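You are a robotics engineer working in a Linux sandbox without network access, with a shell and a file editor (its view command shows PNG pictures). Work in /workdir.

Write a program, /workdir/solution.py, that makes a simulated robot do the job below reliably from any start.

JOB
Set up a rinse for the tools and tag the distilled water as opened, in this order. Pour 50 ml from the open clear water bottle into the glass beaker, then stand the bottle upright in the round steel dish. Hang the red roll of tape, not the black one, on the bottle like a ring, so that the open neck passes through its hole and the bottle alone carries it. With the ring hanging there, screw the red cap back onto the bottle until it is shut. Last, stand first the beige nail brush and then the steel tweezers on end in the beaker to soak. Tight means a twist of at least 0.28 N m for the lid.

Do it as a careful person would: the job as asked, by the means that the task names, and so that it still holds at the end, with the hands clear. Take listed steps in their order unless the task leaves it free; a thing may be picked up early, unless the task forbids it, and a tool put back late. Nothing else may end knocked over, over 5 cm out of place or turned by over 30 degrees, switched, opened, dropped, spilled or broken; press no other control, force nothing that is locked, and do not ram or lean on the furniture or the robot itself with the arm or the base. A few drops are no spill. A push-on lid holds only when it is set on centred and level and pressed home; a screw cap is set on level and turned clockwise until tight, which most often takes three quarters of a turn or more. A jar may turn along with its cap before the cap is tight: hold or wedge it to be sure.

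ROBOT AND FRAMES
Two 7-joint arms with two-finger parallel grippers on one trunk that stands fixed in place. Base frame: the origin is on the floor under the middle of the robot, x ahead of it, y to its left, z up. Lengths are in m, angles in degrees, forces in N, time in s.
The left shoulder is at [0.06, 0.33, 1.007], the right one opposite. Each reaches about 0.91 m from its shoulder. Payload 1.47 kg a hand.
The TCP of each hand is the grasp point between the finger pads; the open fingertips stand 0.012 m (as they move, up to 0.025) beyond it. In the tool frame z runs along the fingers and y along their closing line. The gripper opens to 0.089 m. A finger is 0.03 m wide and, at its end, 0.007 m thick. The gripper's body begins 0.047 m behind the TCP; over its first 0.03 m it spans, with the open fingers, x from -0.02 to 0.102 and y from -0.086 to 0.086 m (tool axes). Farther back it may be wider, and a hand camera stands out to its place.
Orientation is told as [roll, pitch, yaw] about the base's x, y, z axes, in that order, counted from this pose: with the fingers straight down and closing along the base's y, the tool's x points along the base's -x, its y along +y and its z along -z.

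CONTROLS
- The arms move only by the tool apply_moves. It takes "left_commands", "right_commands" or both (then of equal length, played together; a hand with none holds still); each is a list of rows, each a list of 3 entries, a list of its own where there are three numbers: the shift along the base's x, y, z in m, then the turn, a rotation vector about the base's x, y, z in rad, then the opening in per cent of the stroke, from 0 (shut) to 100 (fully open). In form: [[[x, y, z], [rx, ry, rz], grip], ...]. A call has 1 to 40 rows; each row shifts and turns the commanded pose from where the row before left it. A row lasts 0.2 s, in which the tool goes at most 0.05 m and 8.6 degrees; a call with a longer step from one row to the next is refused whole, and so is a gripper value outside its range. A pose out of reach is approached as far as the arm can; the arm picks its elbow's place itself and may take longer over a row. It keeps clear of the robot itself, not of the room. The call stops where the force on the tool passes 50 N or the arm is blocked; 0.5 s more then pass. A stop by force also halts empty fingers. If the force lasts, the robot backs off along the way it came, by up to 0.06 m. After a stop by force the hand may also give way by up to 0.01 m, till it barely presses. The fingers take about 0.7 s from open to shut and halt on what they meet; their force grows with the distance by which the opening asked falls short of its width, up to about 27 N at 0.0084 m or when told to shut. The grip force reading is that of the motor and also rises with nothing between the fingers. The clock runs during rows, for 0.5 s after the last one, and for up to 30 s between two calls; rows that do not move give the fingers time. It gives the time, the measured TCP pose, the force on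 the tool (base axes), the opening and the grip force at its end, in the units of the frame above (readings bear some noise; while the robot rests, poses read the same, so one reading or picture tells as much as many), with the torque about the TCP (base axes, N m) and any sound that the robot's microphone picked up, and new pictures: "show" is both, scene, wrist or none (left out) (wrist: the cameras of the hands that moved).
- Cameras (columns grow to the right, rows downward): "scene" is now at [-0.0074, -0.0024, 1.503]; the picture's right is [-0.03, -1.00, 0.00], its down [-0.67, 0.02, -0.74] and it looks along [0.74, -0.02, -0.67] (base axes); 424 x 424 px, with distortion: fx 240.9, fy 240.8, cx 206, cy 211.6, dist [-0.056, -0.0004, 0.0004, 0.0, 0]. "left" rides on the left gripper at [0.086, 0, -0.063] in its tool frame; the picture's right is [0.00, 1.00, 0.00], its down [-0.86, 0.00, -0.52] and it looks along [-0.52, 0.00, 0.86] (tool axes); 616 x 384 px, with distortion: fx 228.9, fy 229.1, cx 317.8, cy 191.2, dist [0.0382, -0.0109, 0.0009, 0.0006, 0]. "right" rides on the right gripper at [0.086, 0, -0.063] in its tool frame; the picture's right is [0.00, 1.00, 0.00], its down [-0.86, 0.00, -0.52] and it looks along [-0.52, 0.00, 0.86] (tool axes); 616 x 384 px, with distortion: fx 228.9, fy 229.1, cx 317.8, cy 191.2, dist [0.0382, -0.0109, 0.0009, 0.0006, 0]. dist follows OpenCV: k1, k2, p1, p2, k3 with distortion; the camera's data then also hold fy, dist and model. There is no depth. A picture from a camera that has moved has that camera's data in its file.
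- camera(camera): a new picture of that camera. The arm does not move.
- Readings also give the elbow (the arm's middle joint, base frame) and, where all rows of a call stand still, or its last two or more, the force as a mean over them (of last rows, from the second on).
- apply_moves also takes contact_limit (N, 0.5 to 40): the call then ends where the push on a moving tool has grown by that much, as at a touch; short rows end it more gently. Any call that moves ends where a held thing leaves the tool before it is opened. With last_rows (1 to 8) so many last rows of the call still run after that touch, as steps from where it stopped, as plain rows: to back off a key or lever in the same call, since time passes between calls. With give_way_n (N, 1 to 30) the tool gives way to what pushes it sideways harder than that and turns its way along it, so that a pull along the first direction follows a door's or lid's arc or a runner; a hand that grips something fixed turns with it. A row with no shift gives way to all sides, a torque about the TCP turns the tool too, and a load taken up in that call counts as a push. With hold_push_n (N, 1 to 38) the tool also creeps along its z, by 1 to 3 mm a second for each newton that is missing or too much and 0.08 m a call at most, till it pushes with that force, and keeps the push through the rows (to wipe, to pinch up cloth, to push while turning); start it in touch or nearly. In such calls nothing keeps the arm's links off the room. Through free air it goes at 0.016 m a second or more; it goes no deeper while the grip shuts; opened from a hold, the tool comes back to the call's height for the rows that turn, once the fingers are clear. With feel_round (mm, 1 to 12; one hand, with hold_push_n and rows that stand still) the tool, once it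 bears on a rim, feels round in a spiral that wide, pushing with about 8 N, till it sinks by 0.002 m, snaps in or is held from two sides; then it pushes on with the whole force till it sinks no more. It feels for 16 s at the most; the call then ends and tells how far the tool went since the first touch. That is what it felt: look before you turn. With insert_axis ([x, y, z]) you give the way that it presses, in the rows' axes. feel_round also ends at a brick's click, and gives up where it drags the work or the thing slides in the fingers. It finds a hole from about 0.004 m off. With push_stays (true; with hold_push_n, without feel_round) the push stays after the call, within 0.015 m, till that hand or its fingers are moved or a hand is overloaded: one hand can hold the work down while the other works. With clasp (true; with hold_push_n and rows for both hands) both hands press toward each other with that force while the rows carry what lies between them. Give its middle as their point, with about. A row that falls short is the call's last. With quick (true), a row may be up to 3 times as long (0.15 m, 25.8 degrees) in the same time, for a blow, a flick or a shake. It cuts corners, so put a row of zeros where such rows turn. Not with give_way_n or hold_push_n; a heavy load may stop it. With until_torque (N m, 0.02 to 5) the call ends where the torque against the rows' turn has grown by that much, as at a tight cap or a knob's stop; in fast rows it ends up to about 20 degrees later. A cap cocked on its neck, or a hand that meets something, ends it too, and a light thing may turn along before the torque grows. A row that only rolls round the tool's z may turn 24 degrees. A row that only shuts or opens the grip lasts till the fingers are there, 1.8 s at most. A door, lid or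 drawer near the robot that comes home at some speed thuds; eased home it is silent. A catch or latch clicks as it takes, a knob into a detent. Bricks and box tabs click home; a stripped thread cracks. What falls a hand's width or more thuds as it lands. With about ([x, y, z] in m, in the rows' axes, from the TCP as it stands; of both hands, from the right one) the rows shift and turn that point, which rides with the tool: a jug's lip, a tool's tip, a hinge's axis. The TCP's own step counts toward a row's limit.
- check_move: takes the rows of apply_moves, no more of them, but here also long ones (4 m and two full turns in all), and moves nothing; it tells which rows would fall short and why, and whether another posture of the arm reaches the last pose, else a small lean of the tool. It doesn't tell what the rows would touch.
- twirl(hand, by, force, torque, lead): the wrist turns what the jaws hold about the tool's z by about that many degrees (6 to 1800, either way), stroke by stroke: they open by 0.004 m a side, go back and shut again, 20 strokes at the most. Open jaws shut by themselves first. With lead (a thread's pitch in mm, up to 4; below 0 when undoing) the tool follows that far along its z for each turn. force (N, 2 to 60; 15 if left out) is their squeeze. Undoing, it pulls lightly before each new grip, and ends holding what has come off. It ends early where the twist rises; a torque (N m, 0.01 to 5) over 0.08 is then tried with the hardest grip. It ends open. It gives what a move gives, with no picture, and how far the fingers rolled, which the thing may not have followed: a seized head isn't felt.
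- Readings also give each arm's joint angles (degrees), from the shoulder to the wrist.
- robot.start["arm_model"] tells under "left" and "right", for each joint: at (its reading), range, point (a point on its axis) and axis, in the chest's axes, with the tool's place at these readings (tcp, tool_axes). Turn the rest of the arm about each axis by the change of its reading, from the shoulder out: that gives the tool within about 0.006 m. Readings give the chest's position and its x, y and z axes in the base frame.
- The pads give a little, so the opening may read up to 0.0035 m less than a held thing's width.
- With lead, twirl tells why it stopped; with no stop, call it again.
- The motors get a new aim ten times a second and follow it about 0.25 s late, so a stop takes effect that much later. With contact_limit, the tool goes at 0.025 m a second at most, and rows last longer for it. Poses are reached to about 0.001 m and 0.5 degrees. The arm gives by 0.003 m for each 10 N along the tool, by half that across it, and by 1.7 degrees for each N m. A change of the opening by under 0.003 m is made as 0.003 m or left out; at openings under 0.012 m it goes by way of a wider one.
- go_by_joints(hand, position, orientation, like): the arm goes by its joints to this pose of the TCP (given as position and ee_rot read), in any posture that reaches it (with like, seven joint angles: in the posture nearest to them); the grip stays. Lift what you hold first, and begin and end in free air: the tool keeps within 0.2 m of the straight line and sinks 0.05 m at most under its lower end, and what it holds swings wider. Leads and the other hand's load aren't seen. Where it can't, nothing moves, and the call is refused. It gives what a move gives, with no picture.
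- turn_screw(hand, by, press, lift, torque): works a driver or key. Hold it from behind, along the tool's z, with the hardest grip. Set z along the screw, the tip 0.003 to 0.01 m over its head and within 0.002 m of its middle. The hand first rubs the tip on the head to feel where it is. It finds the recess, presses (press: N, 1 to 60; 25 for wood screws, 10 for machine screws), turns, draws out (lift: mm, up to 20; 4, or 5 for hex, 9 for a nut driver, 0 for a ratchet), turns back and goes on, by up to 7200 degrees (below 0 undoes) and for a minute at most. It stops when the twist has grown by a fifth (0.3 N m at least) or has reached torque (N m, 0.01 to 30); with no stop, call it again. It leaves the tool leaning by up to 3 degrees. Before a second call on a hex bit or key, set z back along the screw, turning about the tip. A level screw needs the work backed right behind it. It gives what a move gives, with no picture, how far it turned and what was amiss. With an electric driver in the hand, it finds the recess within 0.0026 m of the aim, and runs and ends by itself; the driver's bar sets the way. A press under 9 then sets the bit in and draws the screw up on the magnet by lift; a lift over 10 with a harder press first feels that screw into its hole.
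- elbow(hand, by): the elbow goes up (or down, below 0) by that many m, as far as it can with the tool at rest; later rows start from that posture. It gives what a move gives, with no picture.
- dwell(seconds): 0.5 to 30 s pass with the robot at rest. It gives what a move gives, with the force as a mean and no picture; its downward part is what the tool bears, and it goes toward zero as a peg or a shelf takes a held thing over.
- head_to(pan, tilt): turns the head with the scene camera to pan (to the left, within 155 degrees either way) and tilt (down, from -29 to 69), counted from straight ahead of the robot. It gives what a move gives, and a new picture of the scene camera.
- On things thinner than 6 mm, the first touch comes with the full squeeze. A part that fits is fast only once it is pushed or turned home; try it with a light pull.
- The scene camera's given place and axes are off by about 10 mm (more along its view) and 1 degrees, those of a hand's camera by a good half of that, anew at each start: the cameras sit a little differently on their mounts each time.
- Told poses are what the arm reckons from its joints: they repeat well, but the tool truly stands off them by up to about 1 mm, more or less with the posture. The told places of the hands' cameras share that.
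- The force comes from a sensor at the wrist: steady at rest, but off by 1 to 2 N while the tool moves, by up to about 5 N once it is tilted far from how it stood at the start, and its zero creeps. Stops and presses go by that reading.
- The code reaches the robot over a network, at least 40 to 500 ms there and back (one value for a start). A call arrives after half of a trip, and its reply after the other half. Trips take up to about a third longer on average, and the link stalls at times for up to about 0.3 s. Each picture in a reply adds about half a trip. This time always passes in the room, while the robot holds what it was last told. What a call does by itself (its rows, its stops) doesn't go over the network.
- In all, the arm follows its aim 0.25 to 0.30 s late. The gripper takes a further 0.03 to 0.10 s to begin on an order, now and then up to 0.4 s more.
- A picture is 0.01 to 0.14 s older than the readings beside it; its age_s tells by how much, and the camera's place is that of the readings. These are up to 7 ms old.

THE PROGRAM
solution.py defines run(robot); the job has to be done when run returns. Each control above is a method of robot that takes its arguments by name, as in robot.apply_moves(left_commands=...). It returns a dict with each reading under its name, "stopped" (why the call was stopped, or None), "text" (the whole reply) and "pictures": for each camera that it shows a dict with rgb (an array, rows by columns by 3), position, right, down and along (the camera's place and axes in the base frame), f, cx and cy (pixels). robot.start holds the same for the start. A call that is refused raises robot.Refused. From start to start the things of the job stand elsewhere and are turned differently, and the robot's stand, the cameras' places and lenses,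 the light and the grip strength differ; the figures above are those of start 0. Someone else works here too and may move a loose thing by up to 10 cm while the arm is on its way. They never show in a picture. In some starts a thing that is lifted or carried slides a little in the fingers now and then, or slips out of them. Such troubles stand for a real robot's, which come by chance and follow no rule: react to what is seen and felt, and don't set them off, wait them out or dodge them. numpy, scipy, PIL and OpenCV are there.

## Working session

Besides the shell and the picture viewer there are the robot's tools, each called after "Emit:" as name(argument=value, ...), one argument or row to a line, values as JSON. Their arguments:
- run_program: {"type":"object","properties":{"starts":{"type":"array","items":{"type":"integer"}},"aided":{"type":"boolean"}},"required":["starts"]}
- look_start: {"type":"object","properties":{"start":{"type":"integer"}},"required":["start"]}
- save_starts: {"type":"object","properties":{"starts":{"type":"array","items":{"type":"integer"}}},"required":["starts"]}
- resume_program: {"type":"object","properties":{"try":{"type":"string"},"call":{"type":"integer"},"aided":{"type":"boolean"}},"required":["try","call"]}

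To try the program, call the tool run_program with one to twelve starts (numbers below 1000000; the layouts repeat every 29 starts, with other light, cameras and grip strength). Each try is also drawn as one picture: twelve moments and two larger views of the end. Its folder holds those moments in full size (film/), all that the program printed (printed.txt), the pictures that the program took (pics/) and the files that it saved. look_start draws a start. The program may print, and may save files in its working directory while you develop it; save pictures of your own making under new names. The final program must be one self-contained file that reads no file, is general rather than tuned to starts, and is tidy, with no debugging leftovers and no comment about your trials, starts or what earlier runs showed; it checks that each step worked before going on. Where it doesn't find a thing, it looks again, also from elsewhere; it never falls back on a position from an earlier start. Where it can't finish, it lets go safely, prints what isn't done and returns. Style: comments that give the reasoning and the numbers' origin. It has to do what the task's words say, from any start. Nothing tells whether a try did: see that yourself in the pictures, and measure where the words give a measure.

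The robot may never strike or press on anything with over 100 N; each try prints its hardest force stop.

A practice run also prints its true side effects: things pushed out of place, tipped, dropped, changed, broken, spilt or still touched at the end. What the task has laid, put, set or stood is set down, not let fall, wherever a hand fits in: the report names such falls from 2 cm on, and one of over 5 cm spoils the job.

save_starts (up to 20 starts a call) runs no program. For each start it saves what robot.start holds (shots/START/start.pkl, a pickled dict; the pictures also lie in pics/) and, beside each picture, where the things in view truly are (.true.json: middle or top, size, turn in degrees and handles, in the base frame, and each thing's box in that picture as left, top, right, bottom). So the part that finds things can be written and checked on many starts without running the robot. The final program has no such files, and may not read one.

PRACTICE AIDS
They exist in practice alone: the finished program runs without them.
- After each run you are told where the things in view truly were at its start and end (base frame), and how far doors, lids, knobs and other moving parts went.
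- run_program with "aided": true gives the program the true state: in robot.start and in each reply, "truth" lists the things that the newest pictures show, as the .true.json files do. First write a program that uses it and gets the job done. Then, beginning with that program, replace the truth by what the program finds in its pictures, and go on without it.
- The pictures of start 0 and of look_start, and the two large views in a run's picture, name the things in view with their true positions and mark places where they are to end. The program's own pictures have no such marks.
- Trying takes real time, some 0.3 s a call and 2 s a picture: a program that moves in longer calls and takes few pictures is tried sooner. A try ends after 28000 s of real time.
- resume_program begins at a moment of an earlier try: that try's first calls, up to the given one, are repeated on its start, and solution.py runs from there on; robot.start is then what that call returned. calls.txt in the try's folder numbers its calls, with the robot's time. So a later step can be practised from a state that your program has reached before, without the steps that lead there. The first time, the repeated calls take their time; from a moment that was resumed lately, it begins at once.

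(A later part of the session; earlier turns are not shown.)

```bash
cd /workdir; cat src/c_find.py
```

```text
# ------------------------------------------------------------------------------ finding things
# A thing is found in two steps. Its cues are correlated with a map of the bench, made from all
# views at the cue's height; then its outlines are fitted to the edges in each picture.

def ramp(value, low, high):
    return np.clip((value - low) / (high - low), 0, 1)


# Against the bench's colour, red things have a redness near 0.5, the label's stripe -0.5 and the
# brush 0.13. Steel has a yellowness near -0.1, the brush 0.12 and the floor over 0.2.
def red(view):
    return ramp(view.redness, 0.2, 0.35)


def thin_red(view):
    return cv2.dilate(ramp(view.redness, 0.1, 0.22), np.ones((3, 3)))


def thin_teal(view):
    return cv2.dilate(ramp(-view.redness, 0.11, 0.2), np.ones((3, 3)))


def steel(view):
    return ramp(-view.yellowness, 0.03, 0.07) * ramp(-abs(view.redness), -0.16, -0.11)


def beige(view):
    return (ramp(view.redness, 0.04, 0.08) * ramp(-view.redness, -0.28, -0.21)
            * ramp(view.redness - view.yellowness, -0.1, -0.05))


def bristly(view):
    return ramp(cv2.blur(view.thin_dark, (5, 5)), 0.025, 0.06)


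def smooth_beige(view):
    return beige(view) * (1 - bristly(view))


def streak(view):
    return ramp(view.thin_dark, 0.05, 0.25)


def bare(view):
    tint = np.maximum(abs(view.redness), abs(view.yellowness))
    return ramp(-tint, -0.06, -0.035) * ramp(view.grey, 0.35, 0.5) * (1 - streak(view))


def ring(inner, outer):
    return lambda u, v: (np.hypot(u, v) >= inner) & (np.hypot(u, v) <= outer)


def slab(length, width, aside=0.0):
    return lambda u, v: (abs(u) <= length / 2) & (abs(v - aside) <= width / 2)


def border(length, width, thickness):
    return lambda u, v: (slab(length + 2 * thickness, width + 2 * thickness)(u, v)
                         & ~slab(length, width)(u, v))


def cylinder(radius, low, top):
    return np.vstack([circle(radius, low), circle(radius, top)])


def rounded(length, width, radius, z):
    arc = circle(radius, z, 20) @ turn(UP, 9)
    return arc + np.sign(arc) * [length / 2 - radius, width / 2 - radius, 0]


@dataclass(eq=False)
class Outline:
    """The silhouette of a convex body, as an edge or as a line in one of a View's images."""
    body: np.ndarray
    image: str
    contrast: float          # the least that counts; below 0 where the image rises outward
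    search: callable = edge_offsets
    tolerance: float = 0.0012
    hidden_by: np.ndarray = None    # another convex body; the part that it overlaps is left out
    steepest: float = 90.0          # degrees over the thing's own level from which it still shows


@dataclass(eq=False)
class Kind:
    name: str
    least: tuple             # the cue score and the outline support that it must reach
    cues: list               # (feature, height, a region that has it, a region that has not)
    outlines: list
    columns: list            # what it fills when it stands: (place along its x, radius, height)
    spheres: list = ()       # what it fills when it is carried
    long: bool = False       # whether it has a heading, along its x
    lopsided: bool = False   # whether its cues differ between its left and its right
    leftmost: float = 1.0    # the y beyond which the hand that needs it could not take it

    @property
    def radius(self):
        return max(abs(x) + radius for x, radius, _ in self.columns)


def red_body(radius, low, top, **more):
    return Outline(cylinder(radius, low, top), 'red_level', 0.05, **more)


# The red outlines show up to 1 mm inside the true size, as the sides shade off toward them.
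BOTTLE = Kind(
    'bottle', (0.17, 0.5),
    [(thin_red, COLLAR_TOP - 0.001, ring(0.014, 0.018), ring(0.026, 0.032)),
     (thin_teal, LABEL_TOP - 0.002, ring(0.035, 0.040), ring(0.054, 0.060))],
    [red_body(COLLAR_R, COLLAR_LOW, COLLAR_TOP, hidden_by=cylinder(0.0155, COLLAR_TOP + 0.002, BOTTLE_H)),
     # The label's top edge has its teal inside on the far half, and outside on the near half.
     # From above, the bottle's shoulder refracts it out of sight.
     *(Outline(circle(LABEL_R, LABEL_TOP, 60), 'red_level', side * 0.02, steepest=62,
               hidden_by=cylinder(LABEL_R, LABEL_TOP + side * 0.005, LABEL_TOP + side * 0.03))
       for side in (-1, 1))],
    [(0, BOTTLE_R, 0.18), (0, TAPE_R, 0.225), (0, CAP_R, BOTTLE_H + 0.006)],
    [[0, 0, h, BOTTLE_R] for h in (0.04, 0.07, 0.1, 0.13, SHOULDER_H)]
    + [[0, 0, 0.195, 0.023], [0, 0, 0.226, 0.018]] + [[*p, 0.01] for p in circle(0.029, 0.01, 8)])
BEAKER = Kind(
    'beaker', (0.25, 0.65),
    [(streak, BEAKER_H, ring(0.033, 0.036), ring(0.026, 0.030)),
     (streak, BEAKER_H, ring(0.033, 0.036), ring(0.040, 0.044))],
    [Outline(np.vstack([circle(0.0348, BEAKER_H), circle(0.0344, 0.093), [0.0384, 0, 0.094]]),
             'grey', 0.15, line_offsets, tolerance=0.0025)],                     # rim and spout
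    [(0, BEAKER_R + 0.003, BEAKER_H)])
DISH = Kind(
    'dish', (0.3, 0.55),
    [(steel, DISH_H - 0.01, ring(0, 0.064), ring(0.082, 0.095))],
    [Outline(circle(DISH_R, DISH_H, 60), 'warm_level', -0.03)],
    [(0, DISH_R, DISH_H)])
TAPE = Kind(
    'red tape', (0.2, 0.55),
    [(red, TAPE_H, ring(0.023, 0.029), ring(0, 0.015)),
     (red, TAPE_H, ring(0.023, 0.029), ring(0.046, 0.052))],
    [red_body(0.0306, 0.0005, TAPE_H), Outline(circle(TAPE_CORE_R, TAPE_H), 'red_level', -0.05)],
    [(0, TAPE_R, TAPE_H)],
    [[*p, 0.011] for p in circle(0.022, TAPE_H / 2, 8)])
CAP = Kind(
    'cap', (0.35, 0.55),
    [(red, CAP_H, ring(0, 0.015), ring(0.023, 0.029))],
    [Outline(np.vstack([circle(0.017), circle(0.0161, 0.0208), circle(0.0151, CAP_H)]), 'red_level', 0.05)],
    [(0, CAP_R, CAP_H)],
    [[0, 0, CAP_H / 2, 0.019]])
NAIL_BRUSH = Kind(
    'nail brush', (0.22, 0.65),
    [(beige, 0.03, slab(0.088, 0.030), border(0.105, 0.048, 0.008)),
     (smooth_beige, 0.03, slab(0.07, 0.016), border(0.105, 0.048, 0.008))],
    [Outline(np.vstack([rounded(0.0942, 0.0354, 0.0126, z) for z in (0.017, 0.031)]
                       + [rounded(0.09, 0.0312, 0.0105, BRUSH[2])]), 'red_level', 0.02)],
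    [(x, 0.02, BRUSH[2]) for x in (-0.03, -0.01, 0.01, 0.03)],
    [[x, 0, BRUSH[2] / 2, 0.021] for x in (-0.03, -0.01, 0.01, 0.03)], long=True)
STEEL_TWEEZERS = Kind(                                       # their x points to the tips
    'tweezers', (0.4, 0.68),
    [(streak, 0.004, slab(0.1, 0.007), border(0.14, 0.02, 0.006)),
     (bare, 0.004, slab(0.1, 0.008, 0.015), slab(0.1, 0.005)),
     (bare, 0.004, slab(0.1, 0.008, -0.015), slab(0.1, 0.005))],
    [],
    [(x, 0.008, TWEEZERS[2]) for x in np.linspace(-0.055, 0.055, 8)],
    [[x, 0, TWEEZERS[2] / 2, 0.007] for x in np.linspace(-0.054, 0.054, 7)], long=True, leftmost=0.25)
KINDS = (BOTTLE, BEAKER, DISH, TAPE, CAP, NAIL_BRUSH, STEEL_TWEEZERS)


def rolled_brush(roll, cues, **more):
    """How the brush looks when it lies rolled over by this angle. It fills the same room."""
    frame = pose(BRUSH[2] / 2 * UP, turn(X, roll)) @ pose(-BRUSH[2] / 2 * UP)
    return replace(NAIL_BRUSH, cues=cues, **more, outlines=[
        replace(outline, body=apply(frame, outline.body)) for outline in NAIL_BRUSH.outlines])


# After a fall it may lie on its back, or on its side and leaning on its bristles.
BRUSH_ON_BACK = rolled_brush(180, [(beige, 0.014, slab(0.088, 0.030), border(0.105, 0.048, 0.008)),
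                                   (bristly, 0.025, slab(0.07, 0.016), border(0.125, 0.07, 0.008))])
BRUSH_ON_SIDE = rolled_brush(77, [(beige, 0.03, slab(0.086, 0.014, -0.006), border(0.105, 0.056, 0.008)),
                                  (bristly, 0.022, slab(0.074, 0.012, 0.012), slab(0.08, 0.01, -0.007))],
                             lopsided=True)
GUISES = {NAIL_BRUSH: (NAIL_BRUSH, BRUSH_ON_BACK, BRUSH_ON_SIDE)}

CELL = 0.002
REACH = np.array([[0.36, -0.76], [0.88, 0.76]])              # the area in which the hands can work


def bench_map(views, feature, height, area):
    """A feature on a level plane, averaged over the views, and where it was seen at all."""
    columns, rows = np.ceil((area[1] - area[0]) / CELL).astype(int)
    cells = np.array([[CELL, 0, area[0, 0]], [0, CELL, area[0, 1]], [0, 0, height], [0, 0, 1]])
    grid = np.stack([*np.meshgrid(np.arange(columns), np.arange(rows)),
                     np.ones((rows, columns))], -1).astype(np.float32)
    total, weights = np.zeros((2, rows, columns), np.float32)
    for view in views:
        warp = view.lens @ inverse(view.camera)[:3] @ cells
        value, clear = (cv2.warpPerspective(image, warp, (columns, rows),
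                                            flags=cv2.INTER_LINEAR | cv2.WARP_INVERSE_MAP)
                        for image in (feature(view), view.clear))
        depth = grid @ warp[2].astype(np.float32)
        weight = clear * (depth > 0.02) / np.maximum(depth, 0.1) ** 2     # near views are sharper
        total += value * weight
        weights += weight
    return total / (weights + 1e-6), (weights > 0.5).astype(np.float32)


def candidates(kind, views, area, floor=BENCH, count=3):
    """The poses within the area at which the kind's cues fit best, with their scores."""
    area = np.minimum(area, [1, kind.leftmost]) + [[-0.1], [0.1]]
    maps = {cue[:2]: None for cue in kind.cues}
    for feature, height in maps:
        value, seen = bench_map(views, feature, floor + height, area)
        maps[feature, height] = value / np.maximum(cv2.blur(seen, (15, 15)), 0.6)
    x, y = np.meshgrid(*[np.arange(-48, 49) * CELL] * 2)
    headings, scores = np.arange(0, 360 if kind.lopsided else 180, 6) if kind.long else [0], []
    for angle in headings:
        c, s, _ = heading(angle)
        score = 1.0
        for feature, height, *regions in kind.cues:
            has, lacks = (region(c * x + s * y, c * y - s * x) for region in regions)
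            kernel = (has / has.sum() - lacks / lacks.sum()).astype(np.float32)
            rim = min(np.argmax(kernel.any(0)), np.argmax(kernel.any(1)),
                      np.argmax(kernel.any(0)[::-1]), np.argmax(kernel.any(1)[::-1]))
            contrast = cv2.filter2D(maps[feature, height], -1, kernel[rim:97 - rim, rim:97 - rim])
            score = score * np.maximum(contrast[50:-50, 50:-50], 0)
        scores.append(score)
    best, which = np.max(scores, 0) ** (1 / len(kind.cues)), np.argmax(scores, 0)
    found = []
    for _ in range(count):
        row, column = np.unravel_index(np.argmax(best), best.shape)
        place = area[0] + 0.1 + CELL * np.array([column, row])
        found.append((best[row, column], pose([*place, floor], turn(UP, headings[which[row, column]]))))
        cv2.circle(best, (int(column), int(row)), 20, -1, -1)
    return found


def silhouette(view, body):
    """Points along the outline that a convex body shows, their pixels and outward normals."""
    # The outline is taken in a camera turned toward the body, as part of it may be out of view.
    eye = view.camera[:3, 3]
    local = (body - eye) @ axes_from(body.mean(0) - eye, view.camera[:3, 0])
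    flat = view.lens[0, 0] * local[:, :2] / np.maximum(local[:, 2:], 0.005)
    a = cv2.convexHull(flat.astype(np.float32), returnPoints=False)[:, 0]
    b = np.roll(a, -1)
    lengths = np.linalg.norm(flat[b] - flat[a], axis=1)
    ends = np.cumsum(lengths)
    marks = np.linspace(0, ends[-1], int(np.clip(ends[-1] / 3, 24, 100)), endpoint=False)
    side = np.searchsorted(ends, marks, 'right')
    edges = body[b[side]] - body[a[side]]
    points = body[b[side]] - ((ends[side] - marks) / lengths[side])[:, None] * edges
    pixels = view.project(points)
    return points, pixels, unit(view.project(points + 0.01 * edges) - pixels)[:, ::-1] * [1, -1]


def sight(view, outline, place, slack):
    """Look for an outline in a picture, up to `slack` from where it should be.

    Returns its visible points, the pixels found for them, their normals times the trust in each,
    and three amounts of outline: that found in its place, that visible, and the least worth trusting.
    """
    points, pixels, normals = silhouette(view, apply(place, outline.body))
    depth = apply(inverse(view.camera), points)[:, 2]
    visible = (depth > 0.02) & (np.min([sample(view.clear, pixels + d * normals)[:, 0]
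                                        for d in (-2, 2)], 0) > 0.99)
    if outline.hidden_by is not None:
        hull = cv2.convexHull(view.project(apply(place, outline.hidden_by)).astype(np.float32))
        visible &= [cv2.pointPolygonTest(hull, tuple(p), False) < 0 for p in pixels]
    toward_camera = unit(apply(inverse(place), view.camera[:3, 3]) - outline.body.mean(0))
    if not visible.any() or toward_camera[2] > heading(outline.steepest)[1]:
        return None
    whole, points, pixels, normals = len(points), points[visible], pixels[visible], normals[visible]
    scale = view.lens[0, 0] / depth[visible]                             # px to the metre
    reach = round(np.clip(max(slack, outline.tolerance, 0.002) * scale.mean(), 2.5, 25) * 2) / 2
    image = np.sign(outline.contrast, dtype=np.float32) * getattr(view, outline.image)
    offsets, strength = outline.search(image, pixels, normals, reach, scale)
    found = strength > abs(outline.contrast)
    trust = found / np.sqrt(1 + (offsets / (0.35 * reach)) ** 2)
    hits = found & (abs(offsets) < np.maximum(1.5, outline.tolerance * scale))
    return (points, pixels + offsets[:, None] * normals, normals * trust[:, None],
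            scale.mean() * np.array([hits.sum(), len(hits), min(0.3 * whole, 13)]))


def fit(kind, views, guess, spread, about=None, slack=0.006):
    """Fit a thing's outlines to the pictures, starting up to `slack` off.

    `spread` is how far the pose may differ from the guess (shifts, then turns in rad) in the
    frame `about`. Returns the pose and the share of the visible outline that was found on it.
    """
    about = guess if about is None else about
    x = np.zeros(6)

    def changed(x):
        return about @ nudge(x) @ inverse(about) @ guess

    for share in (1, 0.6, 0.3, 0.15, 0):
        now = changed(x)
        sightings = [(view, *seen) for view in views for outline in kind.outlines
                     for seen in [sight(view, outline, now, slack * share)] if seen]
        if not sightings:
            return guess, 0.0
        x = gauss_newton(lambda x: np.concatenate(
            [((view.project(apply(changed(x) @ inverse(now), points)) - target) * normals).sum(1)
             for view, points, target, normals, _ in sightings]), x, np.maximum(spread, 1e-6))
    hits, shown, least = np.array([seen[-1] for seen in sightings]).T
    return changed(x), hits.sum() / max(shown.sum(), least.max())


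def match_tweezers(views, guess):
    """Place the tweezers by their shade, as their thin shiny arms have no outline to rely on.

    They show as a dark spindle that begins abruptly at the closed end, and widens and fades
    toward the tips. Returns the pose and a support: the tweezers correlate with that spindle by
    0.95 or more, other thin dark things by 0.92 at the most.
    """
    u, v = np.meshgrid(np.arange(-100, 101), np.arange(-40, 41))         # mm along and across
    points = apply(guess, np.stack([u, v, np.full(u.shape, 4)], -1) / 1000)
    total, weights = np.zeros((2, *u.shape), np.float32)
    for view in views:
        pixels = view.project(points)
        shade = cv2.GaussianBlur(sample(view.shade, pixels), (0, 0), 1)
        around = cv2.morphologyEx(shade, cv2.MORPH_CLOSE, np.ones((25, 1)))
        on_wood = ramp(around / max(np.median(around[30:-30]), 0.05), 0.6, 0.8)   # not beyond its edge
        weight = (cv2.erode(sample(view.clear, pixels), np.ones((5, 5)))
                  / np.linalg.norm(view.camera[:3, 3] - guess[:3, 3]) ** 4)
        total += weight * on_wood * np.clip((around - shade) / (abs(around) + 0.05), 0, 0.7)
        weights += weight
    u, v, found = u[20:-20, 25:-25], v[20:-20, 25:-25], []
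    for angle in (flip + a for flip in (0, 180) for a in range(-10, 11)):
        c, s, _ = heading(angle)
        along, across = c * u + s * v, c * v - s * u
        spindle = (np.interp(along, [-65, -56, -28, 0, 28, 56, 64], [0, 0.26, 0.43, 0.44, 0.33, 0.11, 0])
                   * np.exp(-0.5 * (across / (5.1 + along / 43)) ** 2)).astype(np.float32)
        likeness = cv2.matchTemplate(total / (weights + 1e-6), spindle, cv2.TM_CCOEFF_NORMED)
        _, best, _, (column, row) = cv2.minMaxLoc(likeness)
        found.append((best, angle, (column - 25) / 1000, (row - 20) / 1000))
    best, angle, x, y = max(found)
    return guess @ pose([x, y, 0], turn(UP, angle)), ramp(best, 0.8, 1)


def refine(kind, views, guess):
    """Fit a thing that rests on a level surface, at the height of the guess."""
    if kind is STEEL_TWEEZERS:
        return match_tweezers(views, guess)
    if kind is BEAKER:                           # its spout may point any way, and matters no further
        place, support = max((fit(kind, views, pose(guess[:3, 3], turn(UP, angle)),
                                  np.array([0.01, 0.01, 0, 0, 0, 0.1])) for angle in range(0, 360, 30)),
                             key=lambda fitted: fitted[1])
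        return pose(place[:3, 3]), support
    return fit(kind, views, guess, np.array([0.01, 0.01, 0, 0, 0, 0.1 * kind.long]))


def find(kind, views, area, floor=BENCH):
    """Where the thing stands, or None: both its cues and its outlines have to be there."""
    best, best_merit = None, 0.0
    for score, guess in candidates(kind, views, area, floor):
        if score > kind.least[0]:
            place, support = refine(kind, views, guess)
            if support > kind.least[1] and score * support > best_merit:
                best, best_merit = place, score * support
    return best


def track(kind, views, before):
    """Where a thing is that was last seen at `before`, or None."""
    place, support = refine(kind, views, before)
    if support >= kind.least[1]:
        return place
    # Someone may move a thing by up to 10 cm. If it is nowhere else, a poor view of it will do.
    elsewhere = find(kind, views, before[:2, 3] + [[-0.13], [0.13]], before[2, 3])
    return place if elsewhere is None and support >= 0.7 * kind.least[1] else elsewhere


def bench_area(views):
    """The corners of the bench's front part, where there is bare wood and so room for things."""
    wood = bench_map(views, bare, BENCH, REACH)[0] > 0.5
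    front = np.argmax(wood.mean(0) > 0.3)
    rows = np.nonzero(wood[:, front + 10:front + 100].mean(1) > 0.3)[0]
    low = REACH[0] + CELL * np.array([front, rows[0]])
    return np.array([low, [min(low[0] + 0.36, REACH[1, 0]), REACH[0, 1] + CELL * rows[-1]]])
```

```bash
cd /workdir; cat src/e_hand.py
```

```text
# ----------------------------------------------------------------------------------- the hands

LEVER = 0.155                # from the wrist's sensor to the TCP
ML = 0.00981                 # what a millilitre of water weighs


def rows_through(poses, opening, step=0.04, degrees=7.5):
    """Rows for straight moves through the poses. Each move begins and ends at half speed."""
    rows = []
    for a, b in zip(poses, poses[1:]):
        shift, spin = difference(a, b)
        count = int(np.ceil(max(np.linalg.norm(shift) / step,
                                np.degrees(np.linalg.norm(spin)) / degrees, 1e-6)))
        shares = np.r_[0.5, np.ones(count - 1), 0.5] / count if count > 1 else [1.0]
        rows += [[(share * shift).tolist(), (share * spin).tolist(), opening / STROKE * 100]
                 for share in shares]
    return rows


class Hand:
    """One arm with its gripper and its camera, and what it holds."""

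    def __init__(self, cell, name):
        self.cell, self.name = cell, name
        self.arm, self.eye = Arm(cell.readings, name), Eye()
        self.opening = STROKE    # as last asked for
        self.holds = None        # the kind of thing that it carries
        self.grasp = None        # that thing's pose in tool axes
        self.way_out = []        # the poses that lead back from close work into free air

    def read(self, key):
        return np.array(self.cell.readings[f'{self.name}_{key}'])

    @property
    def tool(self):
        return pose(self.read('position'), from_angles(self.read('ee_rot')))

    @property
    def width(self):
        return float(self.read('gripper_width'))

    @property
    def posture(self):
        return np.radians(self.read('joint angles'))

    @property
    def thing(self):
        return self.tool @ self.grasp

    @property
    def load(self):
        return placed(self.grasp, np.array(self.holds.spheres)) if self.holds else NO_SPHERES

    @property
    def spheres(self):
        """All of the arm, without its load."""
        return np.vstack([placed(self.tool, np.vstack([PALM, finger_spheres(self.width)])),
                          self.arm.links(self.posture)])

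    def carrying(self, place):
        """The tool's pose that puts the held thing in this place."""
        return place @ inverse(self.grasp)

    def leg(self, tool, near=()):
        return Leg(tool, self.width if self.holds else self.opening, self.load, near)

    def upright(self, axis, azimuth):
        """Axes for the held thing: upright, and turned to give a tool axis this bearing."""
        return turn(UP, azimuth - bearing(inverse(self.grasp)[:3, axis]))

    def command(self, control, **arguments):
        """Call a control that moves the arm, and see that the load is still there afterwards."""
        reply = self.cell.call(control, **arguments)
        if self.holds and self.width < GRIPS[self.holds].width * 0.4:
            kind = self.holds
            self.cell.lose(kind, self.thing)
            self.holds = None
            raise Trouble(f'the {kind.name} slipped out of the fingers')
        return reply

    def play(self, rows, **options):
        """Play rows, 40 to a call. Returns why they were stopped, or None."""
        for first in range(0, len(rows), 40):
            reply = self.command('apply_moves', **{f'{self.name}_commands': rows[first:first + 40]},
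                                 **options)
            if reply['stopped']:
                return reply['stopped']
        return None

    def move(self, *poses, opening=None, **pace):
        """Move in straight lines through free air."""
        if opening is not None:
            self.opening = opening
        poses = poses or [self.tool]
        stopped = self.play(rows_through([self.tool, *poses], self.opening, **pace))
        shift, spin = difference(self.tool, poses[-1])
        if stopped or np.linalg.norm(shift) > 0.008 or np.linalg.norm(spin) > 0.06:
            raise Trouble(f'the {self.name} hand did not get there: {stopped or "out of reach"}')

    def touch(self, target, force=2, step=0.002):
        """Move toward a pose until something pushes back. Returns how far short that was."""
        way = unit(difference(self.tool, target)[0])
        self.play(rows_through([self.tool, target], self.opening, step), contact_limit=force)
        return difference(self.tool, target)[0] @ way

    def can_reach(self, poses):
        rows = rows_through([self.tool, *poses], self.opening, step=9, degrees=360)
        try:
            reply = self.cell.call('check_move', **{f'{self.name}_commands': rows})
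        except Refusal:
            return False
        return f'{self.name} hand would fall short' not in reply

    def seize(self, kind):
        """Shut the fingers, and make sure by their width that they have the thing."""
        self.move(opening=0)
        if abs(self.width - GRIPS[kind].width) > GRIPS[kind].tolerance:
            found = self.width
            self.move(opening=GRIPS[kind].opening)
            raise Trouble(f'the fingers shut to {found * 1000:.0f} mm, not on the {kind.name}')

    def release(self, opening):
        self.holds = None
        self.move(opening=opening)

    def back_out(self):
        poses, self.way_out = self.way_out, []
        if poses:
            self.move(*poses, step=0.025, degrees=5)

    def view(self, reply):
        return View(reply['pictures'][self.name], self.eye, self.tool, self.width)

    def look(self):
        """Take a picture, and see in it how the load now lies in the fingers."""
        view = self.view(self.cell.call('camera', camera=self.name))
        if self.holds and self.holds.outlines:
            # Between two flat pads a thing can only slide, and turn about their closing line. A
            # turn can look much like a slide, and of the bottle too little shows to fit it anew
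            # each time: so the simpler guess wins unless another fits clearly better.
            fits = [(fit(self.holds, [view], self.thing, np.array([slide, slide / 5, slide, 0, pitch, 0]),
                         self.tool @ pose(0.012 * UP), slack=0.008), bonus)
                    for slide, pitch, bonus in ((0, 0, 0.35 * (self.holds is BOTTLE)),
                                                (0.005, 0, 0.2), (0.005, 0.1, 0))]
            (place, support), _ = max(fits, key=lambda f: f[0][1] + f[1])
            if support > 0.4:
                self.grasp = inverse(self.tool) @ place
        return view

    def weigh(self):
        """Two readings of the load in N, for a level tool: by the torque and by the force.

        The torque about the wrist's sensor scatters by 0.04 N, but keeps its zero. The mean force
        scatters by only 0.012 N, but its zero jumps by some 0.15 N whenever the arm moves.
        """
        self.command('dwell', seconds=0.5)
        along = self.tool[:3, 2]
        torque = self.read('torque') + np.cross(LEVER * along, self.read('ft_force'))
        return np.array([torque @ np.cross(UP, along) / LEVER, -self.read('mean force')[2]])

    def weight(self, readings):
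        return np.mean([self.weigh()[0] for _ in range(readings)])


@dataclass
class Grip:
    """How a kind of thing is taken."""
    opening: float           # of the fingers on their way to it
    width: float             # what they read once shut on it: its size less the pads' give
    tolerance: float
    stages: tuple            # where the hand stops to look: (back along the tool, up)


GRIPS = {BOTTLE: Grip(STROKE, 0.0704, 0.005, ((0.11, 0.13), (0.09, 0.04), (0.06, 0))),
         TAPE: Grip(STROKE, 0.061, 0.004, ((0.13, 0), (0.035, 0))),
         CAP: Grip(0.06, 0.0346, 0.003, ((0.13, 0), (0.035, 0))),
         NAIL_BRUSH: Grip(0.06, 0.036, 0.003, ((0.09, 0.06), (0.04, 0.01))),
         STEEL_TWEEZERS: Grip(0.03, 0.0045, 0.003, ((0.07, 0.05), (0.02, 0.01)))}


# ------------------------------------------------------------------- the robot at its workbench

# Four views for each hand (TCP; roll, pitch, yaw). They overlap, and they differ in all three
# angles, which the calibration needs; the fingertips stay 6 cm over the bottle.
SURVEY = {'left': [([0.54, 0.42, 1.07], [0, 0, 50]), ([0.56, 0.34, 1.10], [-18, 25, 30]),
                   ([0.58, 0.20, 1.08], [22, 0, 15]), ([0.52, 0.14, 1.10], [0, 0, 0])],
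          'right': [([0.52, -0.08, 1.10], [0, 0, 5]), ([0.58, -0.16, 1.08], [-22, 0, -10]),
                    ([0.55, -0.34, 1.07], [0, 0, -45]), ([0.56, -0.30, 1.10], [18, 25, -25])]}


class Cell:
    """Both hands, and where the things were last seen."""

    def __init__(self, robot):
        self.robot, self.readings = robot, dict(robot.start)
        self.hands = self.left, self.right = [Hand(self, name) for name in HANDS]
        self.places = {}         # of the things that stand on their own
        self.lost = {}           # where a missing thing was last
        self.delivered = set()   # the things that have been let go of where they belong
        self.area, self.overview = REACH, []

    def call(self, control, **arguments):
        try:
            reply = getattr(self.robot, control)(**arguments)
        except self.robot.Refused as refusal:
            raise Refusal(f'{control} was refused: {refusal}') from refusal
        self.readings.update(reply)
        return reply

    def other(self, hand):
        return self.right if hand is self.left else self.left

    def lose(self, kind, place):
        self.places.pop(kind, None)
        self.lost[kind] = place[:3, 3]

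    # Moving

    def planner(self, hand):
        columns = {kind: np.array([[*apply(place, x * X)[:2], radius, place[2, 3] + height]
                                   for x, radius, height in kind.columns])
                   for kind, place in self.places.items()}
        other = self.other(hand)
        return Planner(hand.arm, np.vstack([other.spheres, placed(other.tool, other.load)]),
                       columns, self.area[0, 0])

    def go(self, hand, options, purpose):
        """Move to the first pose of the best option that can be carried through; return it."""
        hand.back_out()
        planner = self.planner(hand)
        rated = planner.shortlist(options)
        for _ in range(3):
            ways = planner.by_rows(hand.tool, hand.posture, rated)
            # An open bottle is never swung, and nothing else is while the rows do well enough.
            if hand.holds is not BOTTLE and all(way.cost > rated[0][0] + 1.3 for way in ways):
                ways += planner.by_joints(hand.posture, rated)
            for way in sorted(ways, key=lambda way: way.cost)[:12]:
                entry = way.option.legs[0]
                if way.posture is not None:
                    if self.swing(hand, planner, way.posture):
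                        break
                elif hand.can_reach(way.via + [leg.tool for leg in way.option.legs]):
                    pace = dict(step=0.03, degrees=6) if hand.holds else {}
                    hand.move(*way.via, entry.tool, opening=0 if hand.holds else entry.width, **pace)
                    return way.option
            else:
                break
        raise NoWay(f'the {hand.name} hand has no free way {purpose}')

    def swing(self, hand, planner, posture):
        """Change the arm's posture, up in free air. Returns whether the arm has moved."""
        leg = hand.leg(planner.gate(hand.tool))
        poses, gap = planner.path(hand.tool, [leg])
        cost, (start,) = planner.follow([poses], hand.posture[None])
        rises = np.isfinite(cost[0]) and gap > min(0.002, planner.hand_gap(poses[:1], leg)[0] - 0.001)
        route = planner.joint_route(start if rises else hand.posture, posture, leg)
        if route is None:
            return False
        if rises and len(poses) > 2:
            hand.move(leg.tool)
        for q in route:
            tool = hand.arm.forward(q[None])[0][0]
            try:
                reply = hand.command('go_by_joints', hand=hand.name, position=tool[:3, 3].tolist(),
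                                     orientation=to_angles(tool[:3, :3]).tolist(),
                                     like=np.degrees(q).tolist())
            except Refusal:
                break
            if reply['stopped']:
                raise Trouble(f'the {hand.name} arm was stopped: {reply["stopped"]}')
        return True

    def park(self, hand):
        """Take a hand up and out to its own side, where it is in nobody's way."""
        side = 1 if hand is self.left else -1
        if hand.tool[1, 3] * side > 0.4 and hand.tool[2, 3] > 1.05 and not hand.way_out:
            return
        options = [Option([hand.leg(pose([x, side * y, z], axes))])
                   for x, y, z in ((0.46, 0.48, 1.12), (0.56, 0.44, 1.1))
                   for axes in [turn(UP, side * a) @ hand.tool[:3, :3] for a in (-30, 0, 30, 60)]
                   + [from_angles([0, 0, side * a]) for a in (0, 50)]]
        self.go(hand, options, 'to its side')

    # Seeing

    def survey(self):
        """Look the bench over, calibrate the cameras on it, and find what can be found."""
        views = [hand.view(self.readings) for hand in self.hands]
        for stop in range(4):
            rows = [rows_through([hand.tool, pose(position, from_angles(angles))], STROKE)
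                    for hand in self.hands for position, angles in [SURVEY[hand.name][stop]]]
            length = max(map(len, rows)) + 2                   # two still rows, for sharp pictures
            left, right = (r + [[[0, 0, 0], [0, 0, 0], 100]] * (length - len(r)) for r in rows)
            reply = self.call('apply_moves', left_commands=left, right_commands=right, show='wrist')
            views += [hand.view(reply) for hand in self.hands]
        if calibrate(views) < 200:
            raise Trouble('the pictures share too few points to calibrate the cameras')
        learn_wood(views)
        self.overview = views[2:]
        self.area = bench_area(self.overview)
        for kind in KINDS:
            place = find(kind, [self.clear_view(view, kind) for view in self.overview], self.area)
            if place is not None:
                self.places[kind] = place

    def clear_view(self, view, kind=None):
        """The view without the loads, the other arm and, if another kind is sought, the bottle.

        Its red collar could pass for the cap, and its water's edge for the beaker's rim.
        """
        bodies = [placed(hand.tool, hand.load) for hand in self.hands if hand.holds]
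        if view not in self.overview:
            bodies += [sphere[None] for hand in self.hands if hand.eye is not view.eye
                       for sphere in hand.spheres]
        if kind not in (None, BOTTLE) and BOTTLE in self.places:
            bodies.append(placed(self.places[BOTTLE], np.array([[0, 0, 0.04, BOTTLE_R], [0, 0, 0.215, 0.036]])))
        return view.without(bodies)

    def watch(self, hand, point, distances=(0.28, 0.36, 0.45, 0.55), steep=1.0):
        """Bring a hand's camera to face a point, and look. `steep` favours views from above."""
        options = []
        for yaw in range(0, 360, 30):
            for pitch in (-14, 5, 25):                   # the camera then looks 45 to 84 degrees down
                axes = from_angles([0, pitch, yaw])
                along = axes @ [-0.52, 0, 0.86]
                options += [Option([Leg(pose(point - distance * along - axes @ [0.086, 0, -0.063], axes),
                                        STROKE)], 4 * distance + steep * (1 + along[2]))
                            for distance in distances]
        self.go(hand, options, 'to look')
        return hand.look()

    def where(self, kind):
        """A thing's place. If it is not known, look for it from one place after another."""
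        if kind in self.places:
            return self.places[kind]
        (front, right), (_, left) = self.area
        spots = [np.array([front + 0.15, y, BENCH]) for y in np.linspace(right + 0.12, left - 0.12, 6)]
        if kind in self.lost:
            last = np.r_[self.lost[kind][:2], BENCH]
            spots = [last] + sorted(spots, key=lambda spot: np.linalg.norm(spot - last))
        views = []
        for spot in spots:
            free = [hand for hand in self.hands if not hand.holds]
            hand = min(free, key=lambda hand: np.linalg.norm(hand.arm.points[0] - spot))
            try:
                self.park(self.other(hand))
                # Until the bottle is found, the hand has to stay above wherever it may be.
                high = BOTTLE not in self.places and self.right.holds is not BOTTLE
                view = self.watch(hand, spot, (0.5, 0.6) if high else (0.34, 0.42, 0.5, 0.6))
            except Trouble:
                continue
            views.append(self.clear_view(view, kind))
            in_dish = kind is BOTTLE and kind in self.delivered
            place = find(kind, views[-2:], self.area, BENCH + in_dish * DISH_FLOOR)
            if place is not None:
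                self.places[kind] = place
                return place
        raise Trouble(f'found no {kind.name} anywhere')

    def confirm(self, kind, view, glimpse=False):
        """Bring a thing's place up to date; if it is far off, the plan that led here is void.

        A glimpse of a short piece of its outline can tell only that it is still there.
        """
        before = self.places[kind]
        place = track(kind, [self.clear_view(view, kind)], before)
        if place is None:
            self.lose(kind, before)
            raise Trouble(f'lost sight of the {kind.name}')
        if kind is NAIL_BRUSH and place[:3, 0] @ before[:3, 0] < 0:        # its ends look alike
            place = place @ pose(axes=turn(UP, 180))
        if apart(place, before) > 0.015 or (kind.long and place[:3, 0] @ before[:3, 0] < 0.98):
            self.places[kind] = place
            raise Trouble(f'the {kind.name} had been moved')
        if not glimpse:
            self.places[kind] = place
        return self.places[kind]

    def glance(self, view):
        """Notice if a tall thing near the hand has been moved, before the hand can hit it."""
        for kind in (BOTTLE, BEAKER, DISH):
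            if kind in self.places and apart(self.places[kind], view.tool) < 0.35:
                before = self.places[kind]
                place = track(kind, [self.clear_view(view, kind)], before)
                if place is not None and apart(place, before) > 0.015:
                    self.places[kind] = place
                    raise Trouble(f'the {kind.name} had been moved')

    def verify(self, kind, hand, place, seen, failure, from_here=True):
        """Look at a thing that has been let go of: from where the hand is, then from above."""
        if from_here and seen(hand.look()):
            return
        for distances in ((0.2, 0.26), (0.32, 0.4)):
            if seen(self.watch(hand, place[:3, 3], distances, 10)):
                return
        self.delivered.discard(kind)
        self.lose(kind, place)
        raise Trouble(failure)

    # Taking things

    def reach_for(self, hand, kind, grasps, then=lambda tool: []):
        """Put the open fingers round a thing, looking on the way.

        `grasps` are (cost, the tool's pose in the thing's axes); `then` gives legs that have to be
        possible afterwards.
        """
        place, grip = self.where(kind), GRIPS[kind]
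        self.park(self.other(hand))
        corner = place[:2, 3] - 0.1
        wood = bench_map(self.overview, bare, BENCH, np.array([corner, corner + 0.2]))[0]
        options = []
        for cost, grasp in grasps:
            tool = place @ grasp
            tips = placed(tool, finger_spheres(grip.opening))
            tips = tips[tips[:, 2] < BENCH + CLUTTER]
            if len(tips):                         # the fingertips should come down on bare wood
                cost += 0.5 * (1 - sample(wood, (tips[:, :2] - corner) / CELL).mean())
            legs = [Leg(backed(tool, *stage), grip.opening, near=(kind,))
                    for stage in (*grip.stages, (0, 0))]
            legs[0].near = ()
            options.append(Option(legs + then(tool), cost, grasp))
        grasp = self.go(hand, options, f'to the {kind.name}').note
        hand.way_out = [hand.tool]
        for stage in (*grip.stages[1:], None):
            view = hand.look()
            tool = self.confirm(kind, view) @ grasp
            self.glance(view)
            if stage:
                hand.move(backed(tool, *stage), step=0.03)
        if hand.touch(tool, force=4, step=0.005) > 0.004:
            raise Trouble(f'the fingers met something on their way to the {kind.name}')

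    def lift(self, hand, kind):
        """Take the thing that lies between the fingers, and raise it."""
        hand.seize(kind)
        hand.holds, hand.grasp = kind, inverse(hand.tool) @ self.places.pop(kind)
        hand.way_out = [shifted(hand.tool, 0.12 * UP)]
        hand.back_out()
        hand.look()

    def take(self, hand, kind, grasps):
        if hand.holds is not kind:
            self.reach_for(hand, kind, grasps)
            self.lift(hand, kind)

    def free_spots(self, hand):
        """The best places for a hand's load: bare wood, away from the other things, and near."""
        wood = cv2.blur(bench_map(self.overview, bare, BENCH, self.area)[0], (5, 5)) > 0.5
        room = cv2.distanceTransform(np.pad(wood, 1).astype(np.uint8), cv2.DIST_L2, 5) * CELL
        spots = []
        for row, column in 15 * np.argwhere(room[::15, ::15] > 0.6 * hand.holds.radius):
            spot = pose([*(self.area[0] + CELL * np.array([column, row])), BENCH])
            gap = min((apart(spot, place) - kind.radius for kind, place in self.places.items()), default=1)
            cramped = max(hand.holds.radius + 0.02 - room[row, column], 0)
            spots.append((50 * cramped + 10 * max(0.2 - gap, 0) + 2 * apart(spot, hand.tool), spot))
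        return sorted(spots, key=lambda spot: spot[0])[:12]

    def put_down(self, hand):
        """Set the load down on the bench; a long thing so that its closed end faces the arm."""
        kind, grip, options = hand.holds, GRIPS[hand.holds], []
        for cost, spot in self.free_spots(hand):
            outward = bearing(spot[:3, 3] - hand.arm.points[0])
            for yaw in ((-25, 0, 25, 180) if kind.long else range(0, 360, 30)):
                tool = hand.carrying(spot @ pose(axes=turn(UP, outward + yaw)))
                legs = [hand.leg(shifted(tool, 0.1 * UP)), hand.leg(tool, (kind,)),
                        Leg(backed(tool, *grip.stages[0]), grip.opening, near=(kind,))]
                options.append(Option(legs, cost + 2 * (kind is STEEL_TWEEZERS and yaw == 180), tool))
        tool = self.go(hand, options, f'to put the {kind.name} down').note
        hand.way_out = [hand.tool]
        hand.move(shifted(tool, 0.04 * UP), step=0.025)
        if hand.touch(shifted(tool, -0.008 * UP), step=0.004) > 0.022:
            raise Trouble(f'the {kind.name} met something on its way down')
        self.places[kind] = at_height(hand.thing, BENCH)
        hand.way_out = [backed(hand.tool, *grip.stages[0])]
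        hand.release(grip.opening)
        hand.back_out()
```

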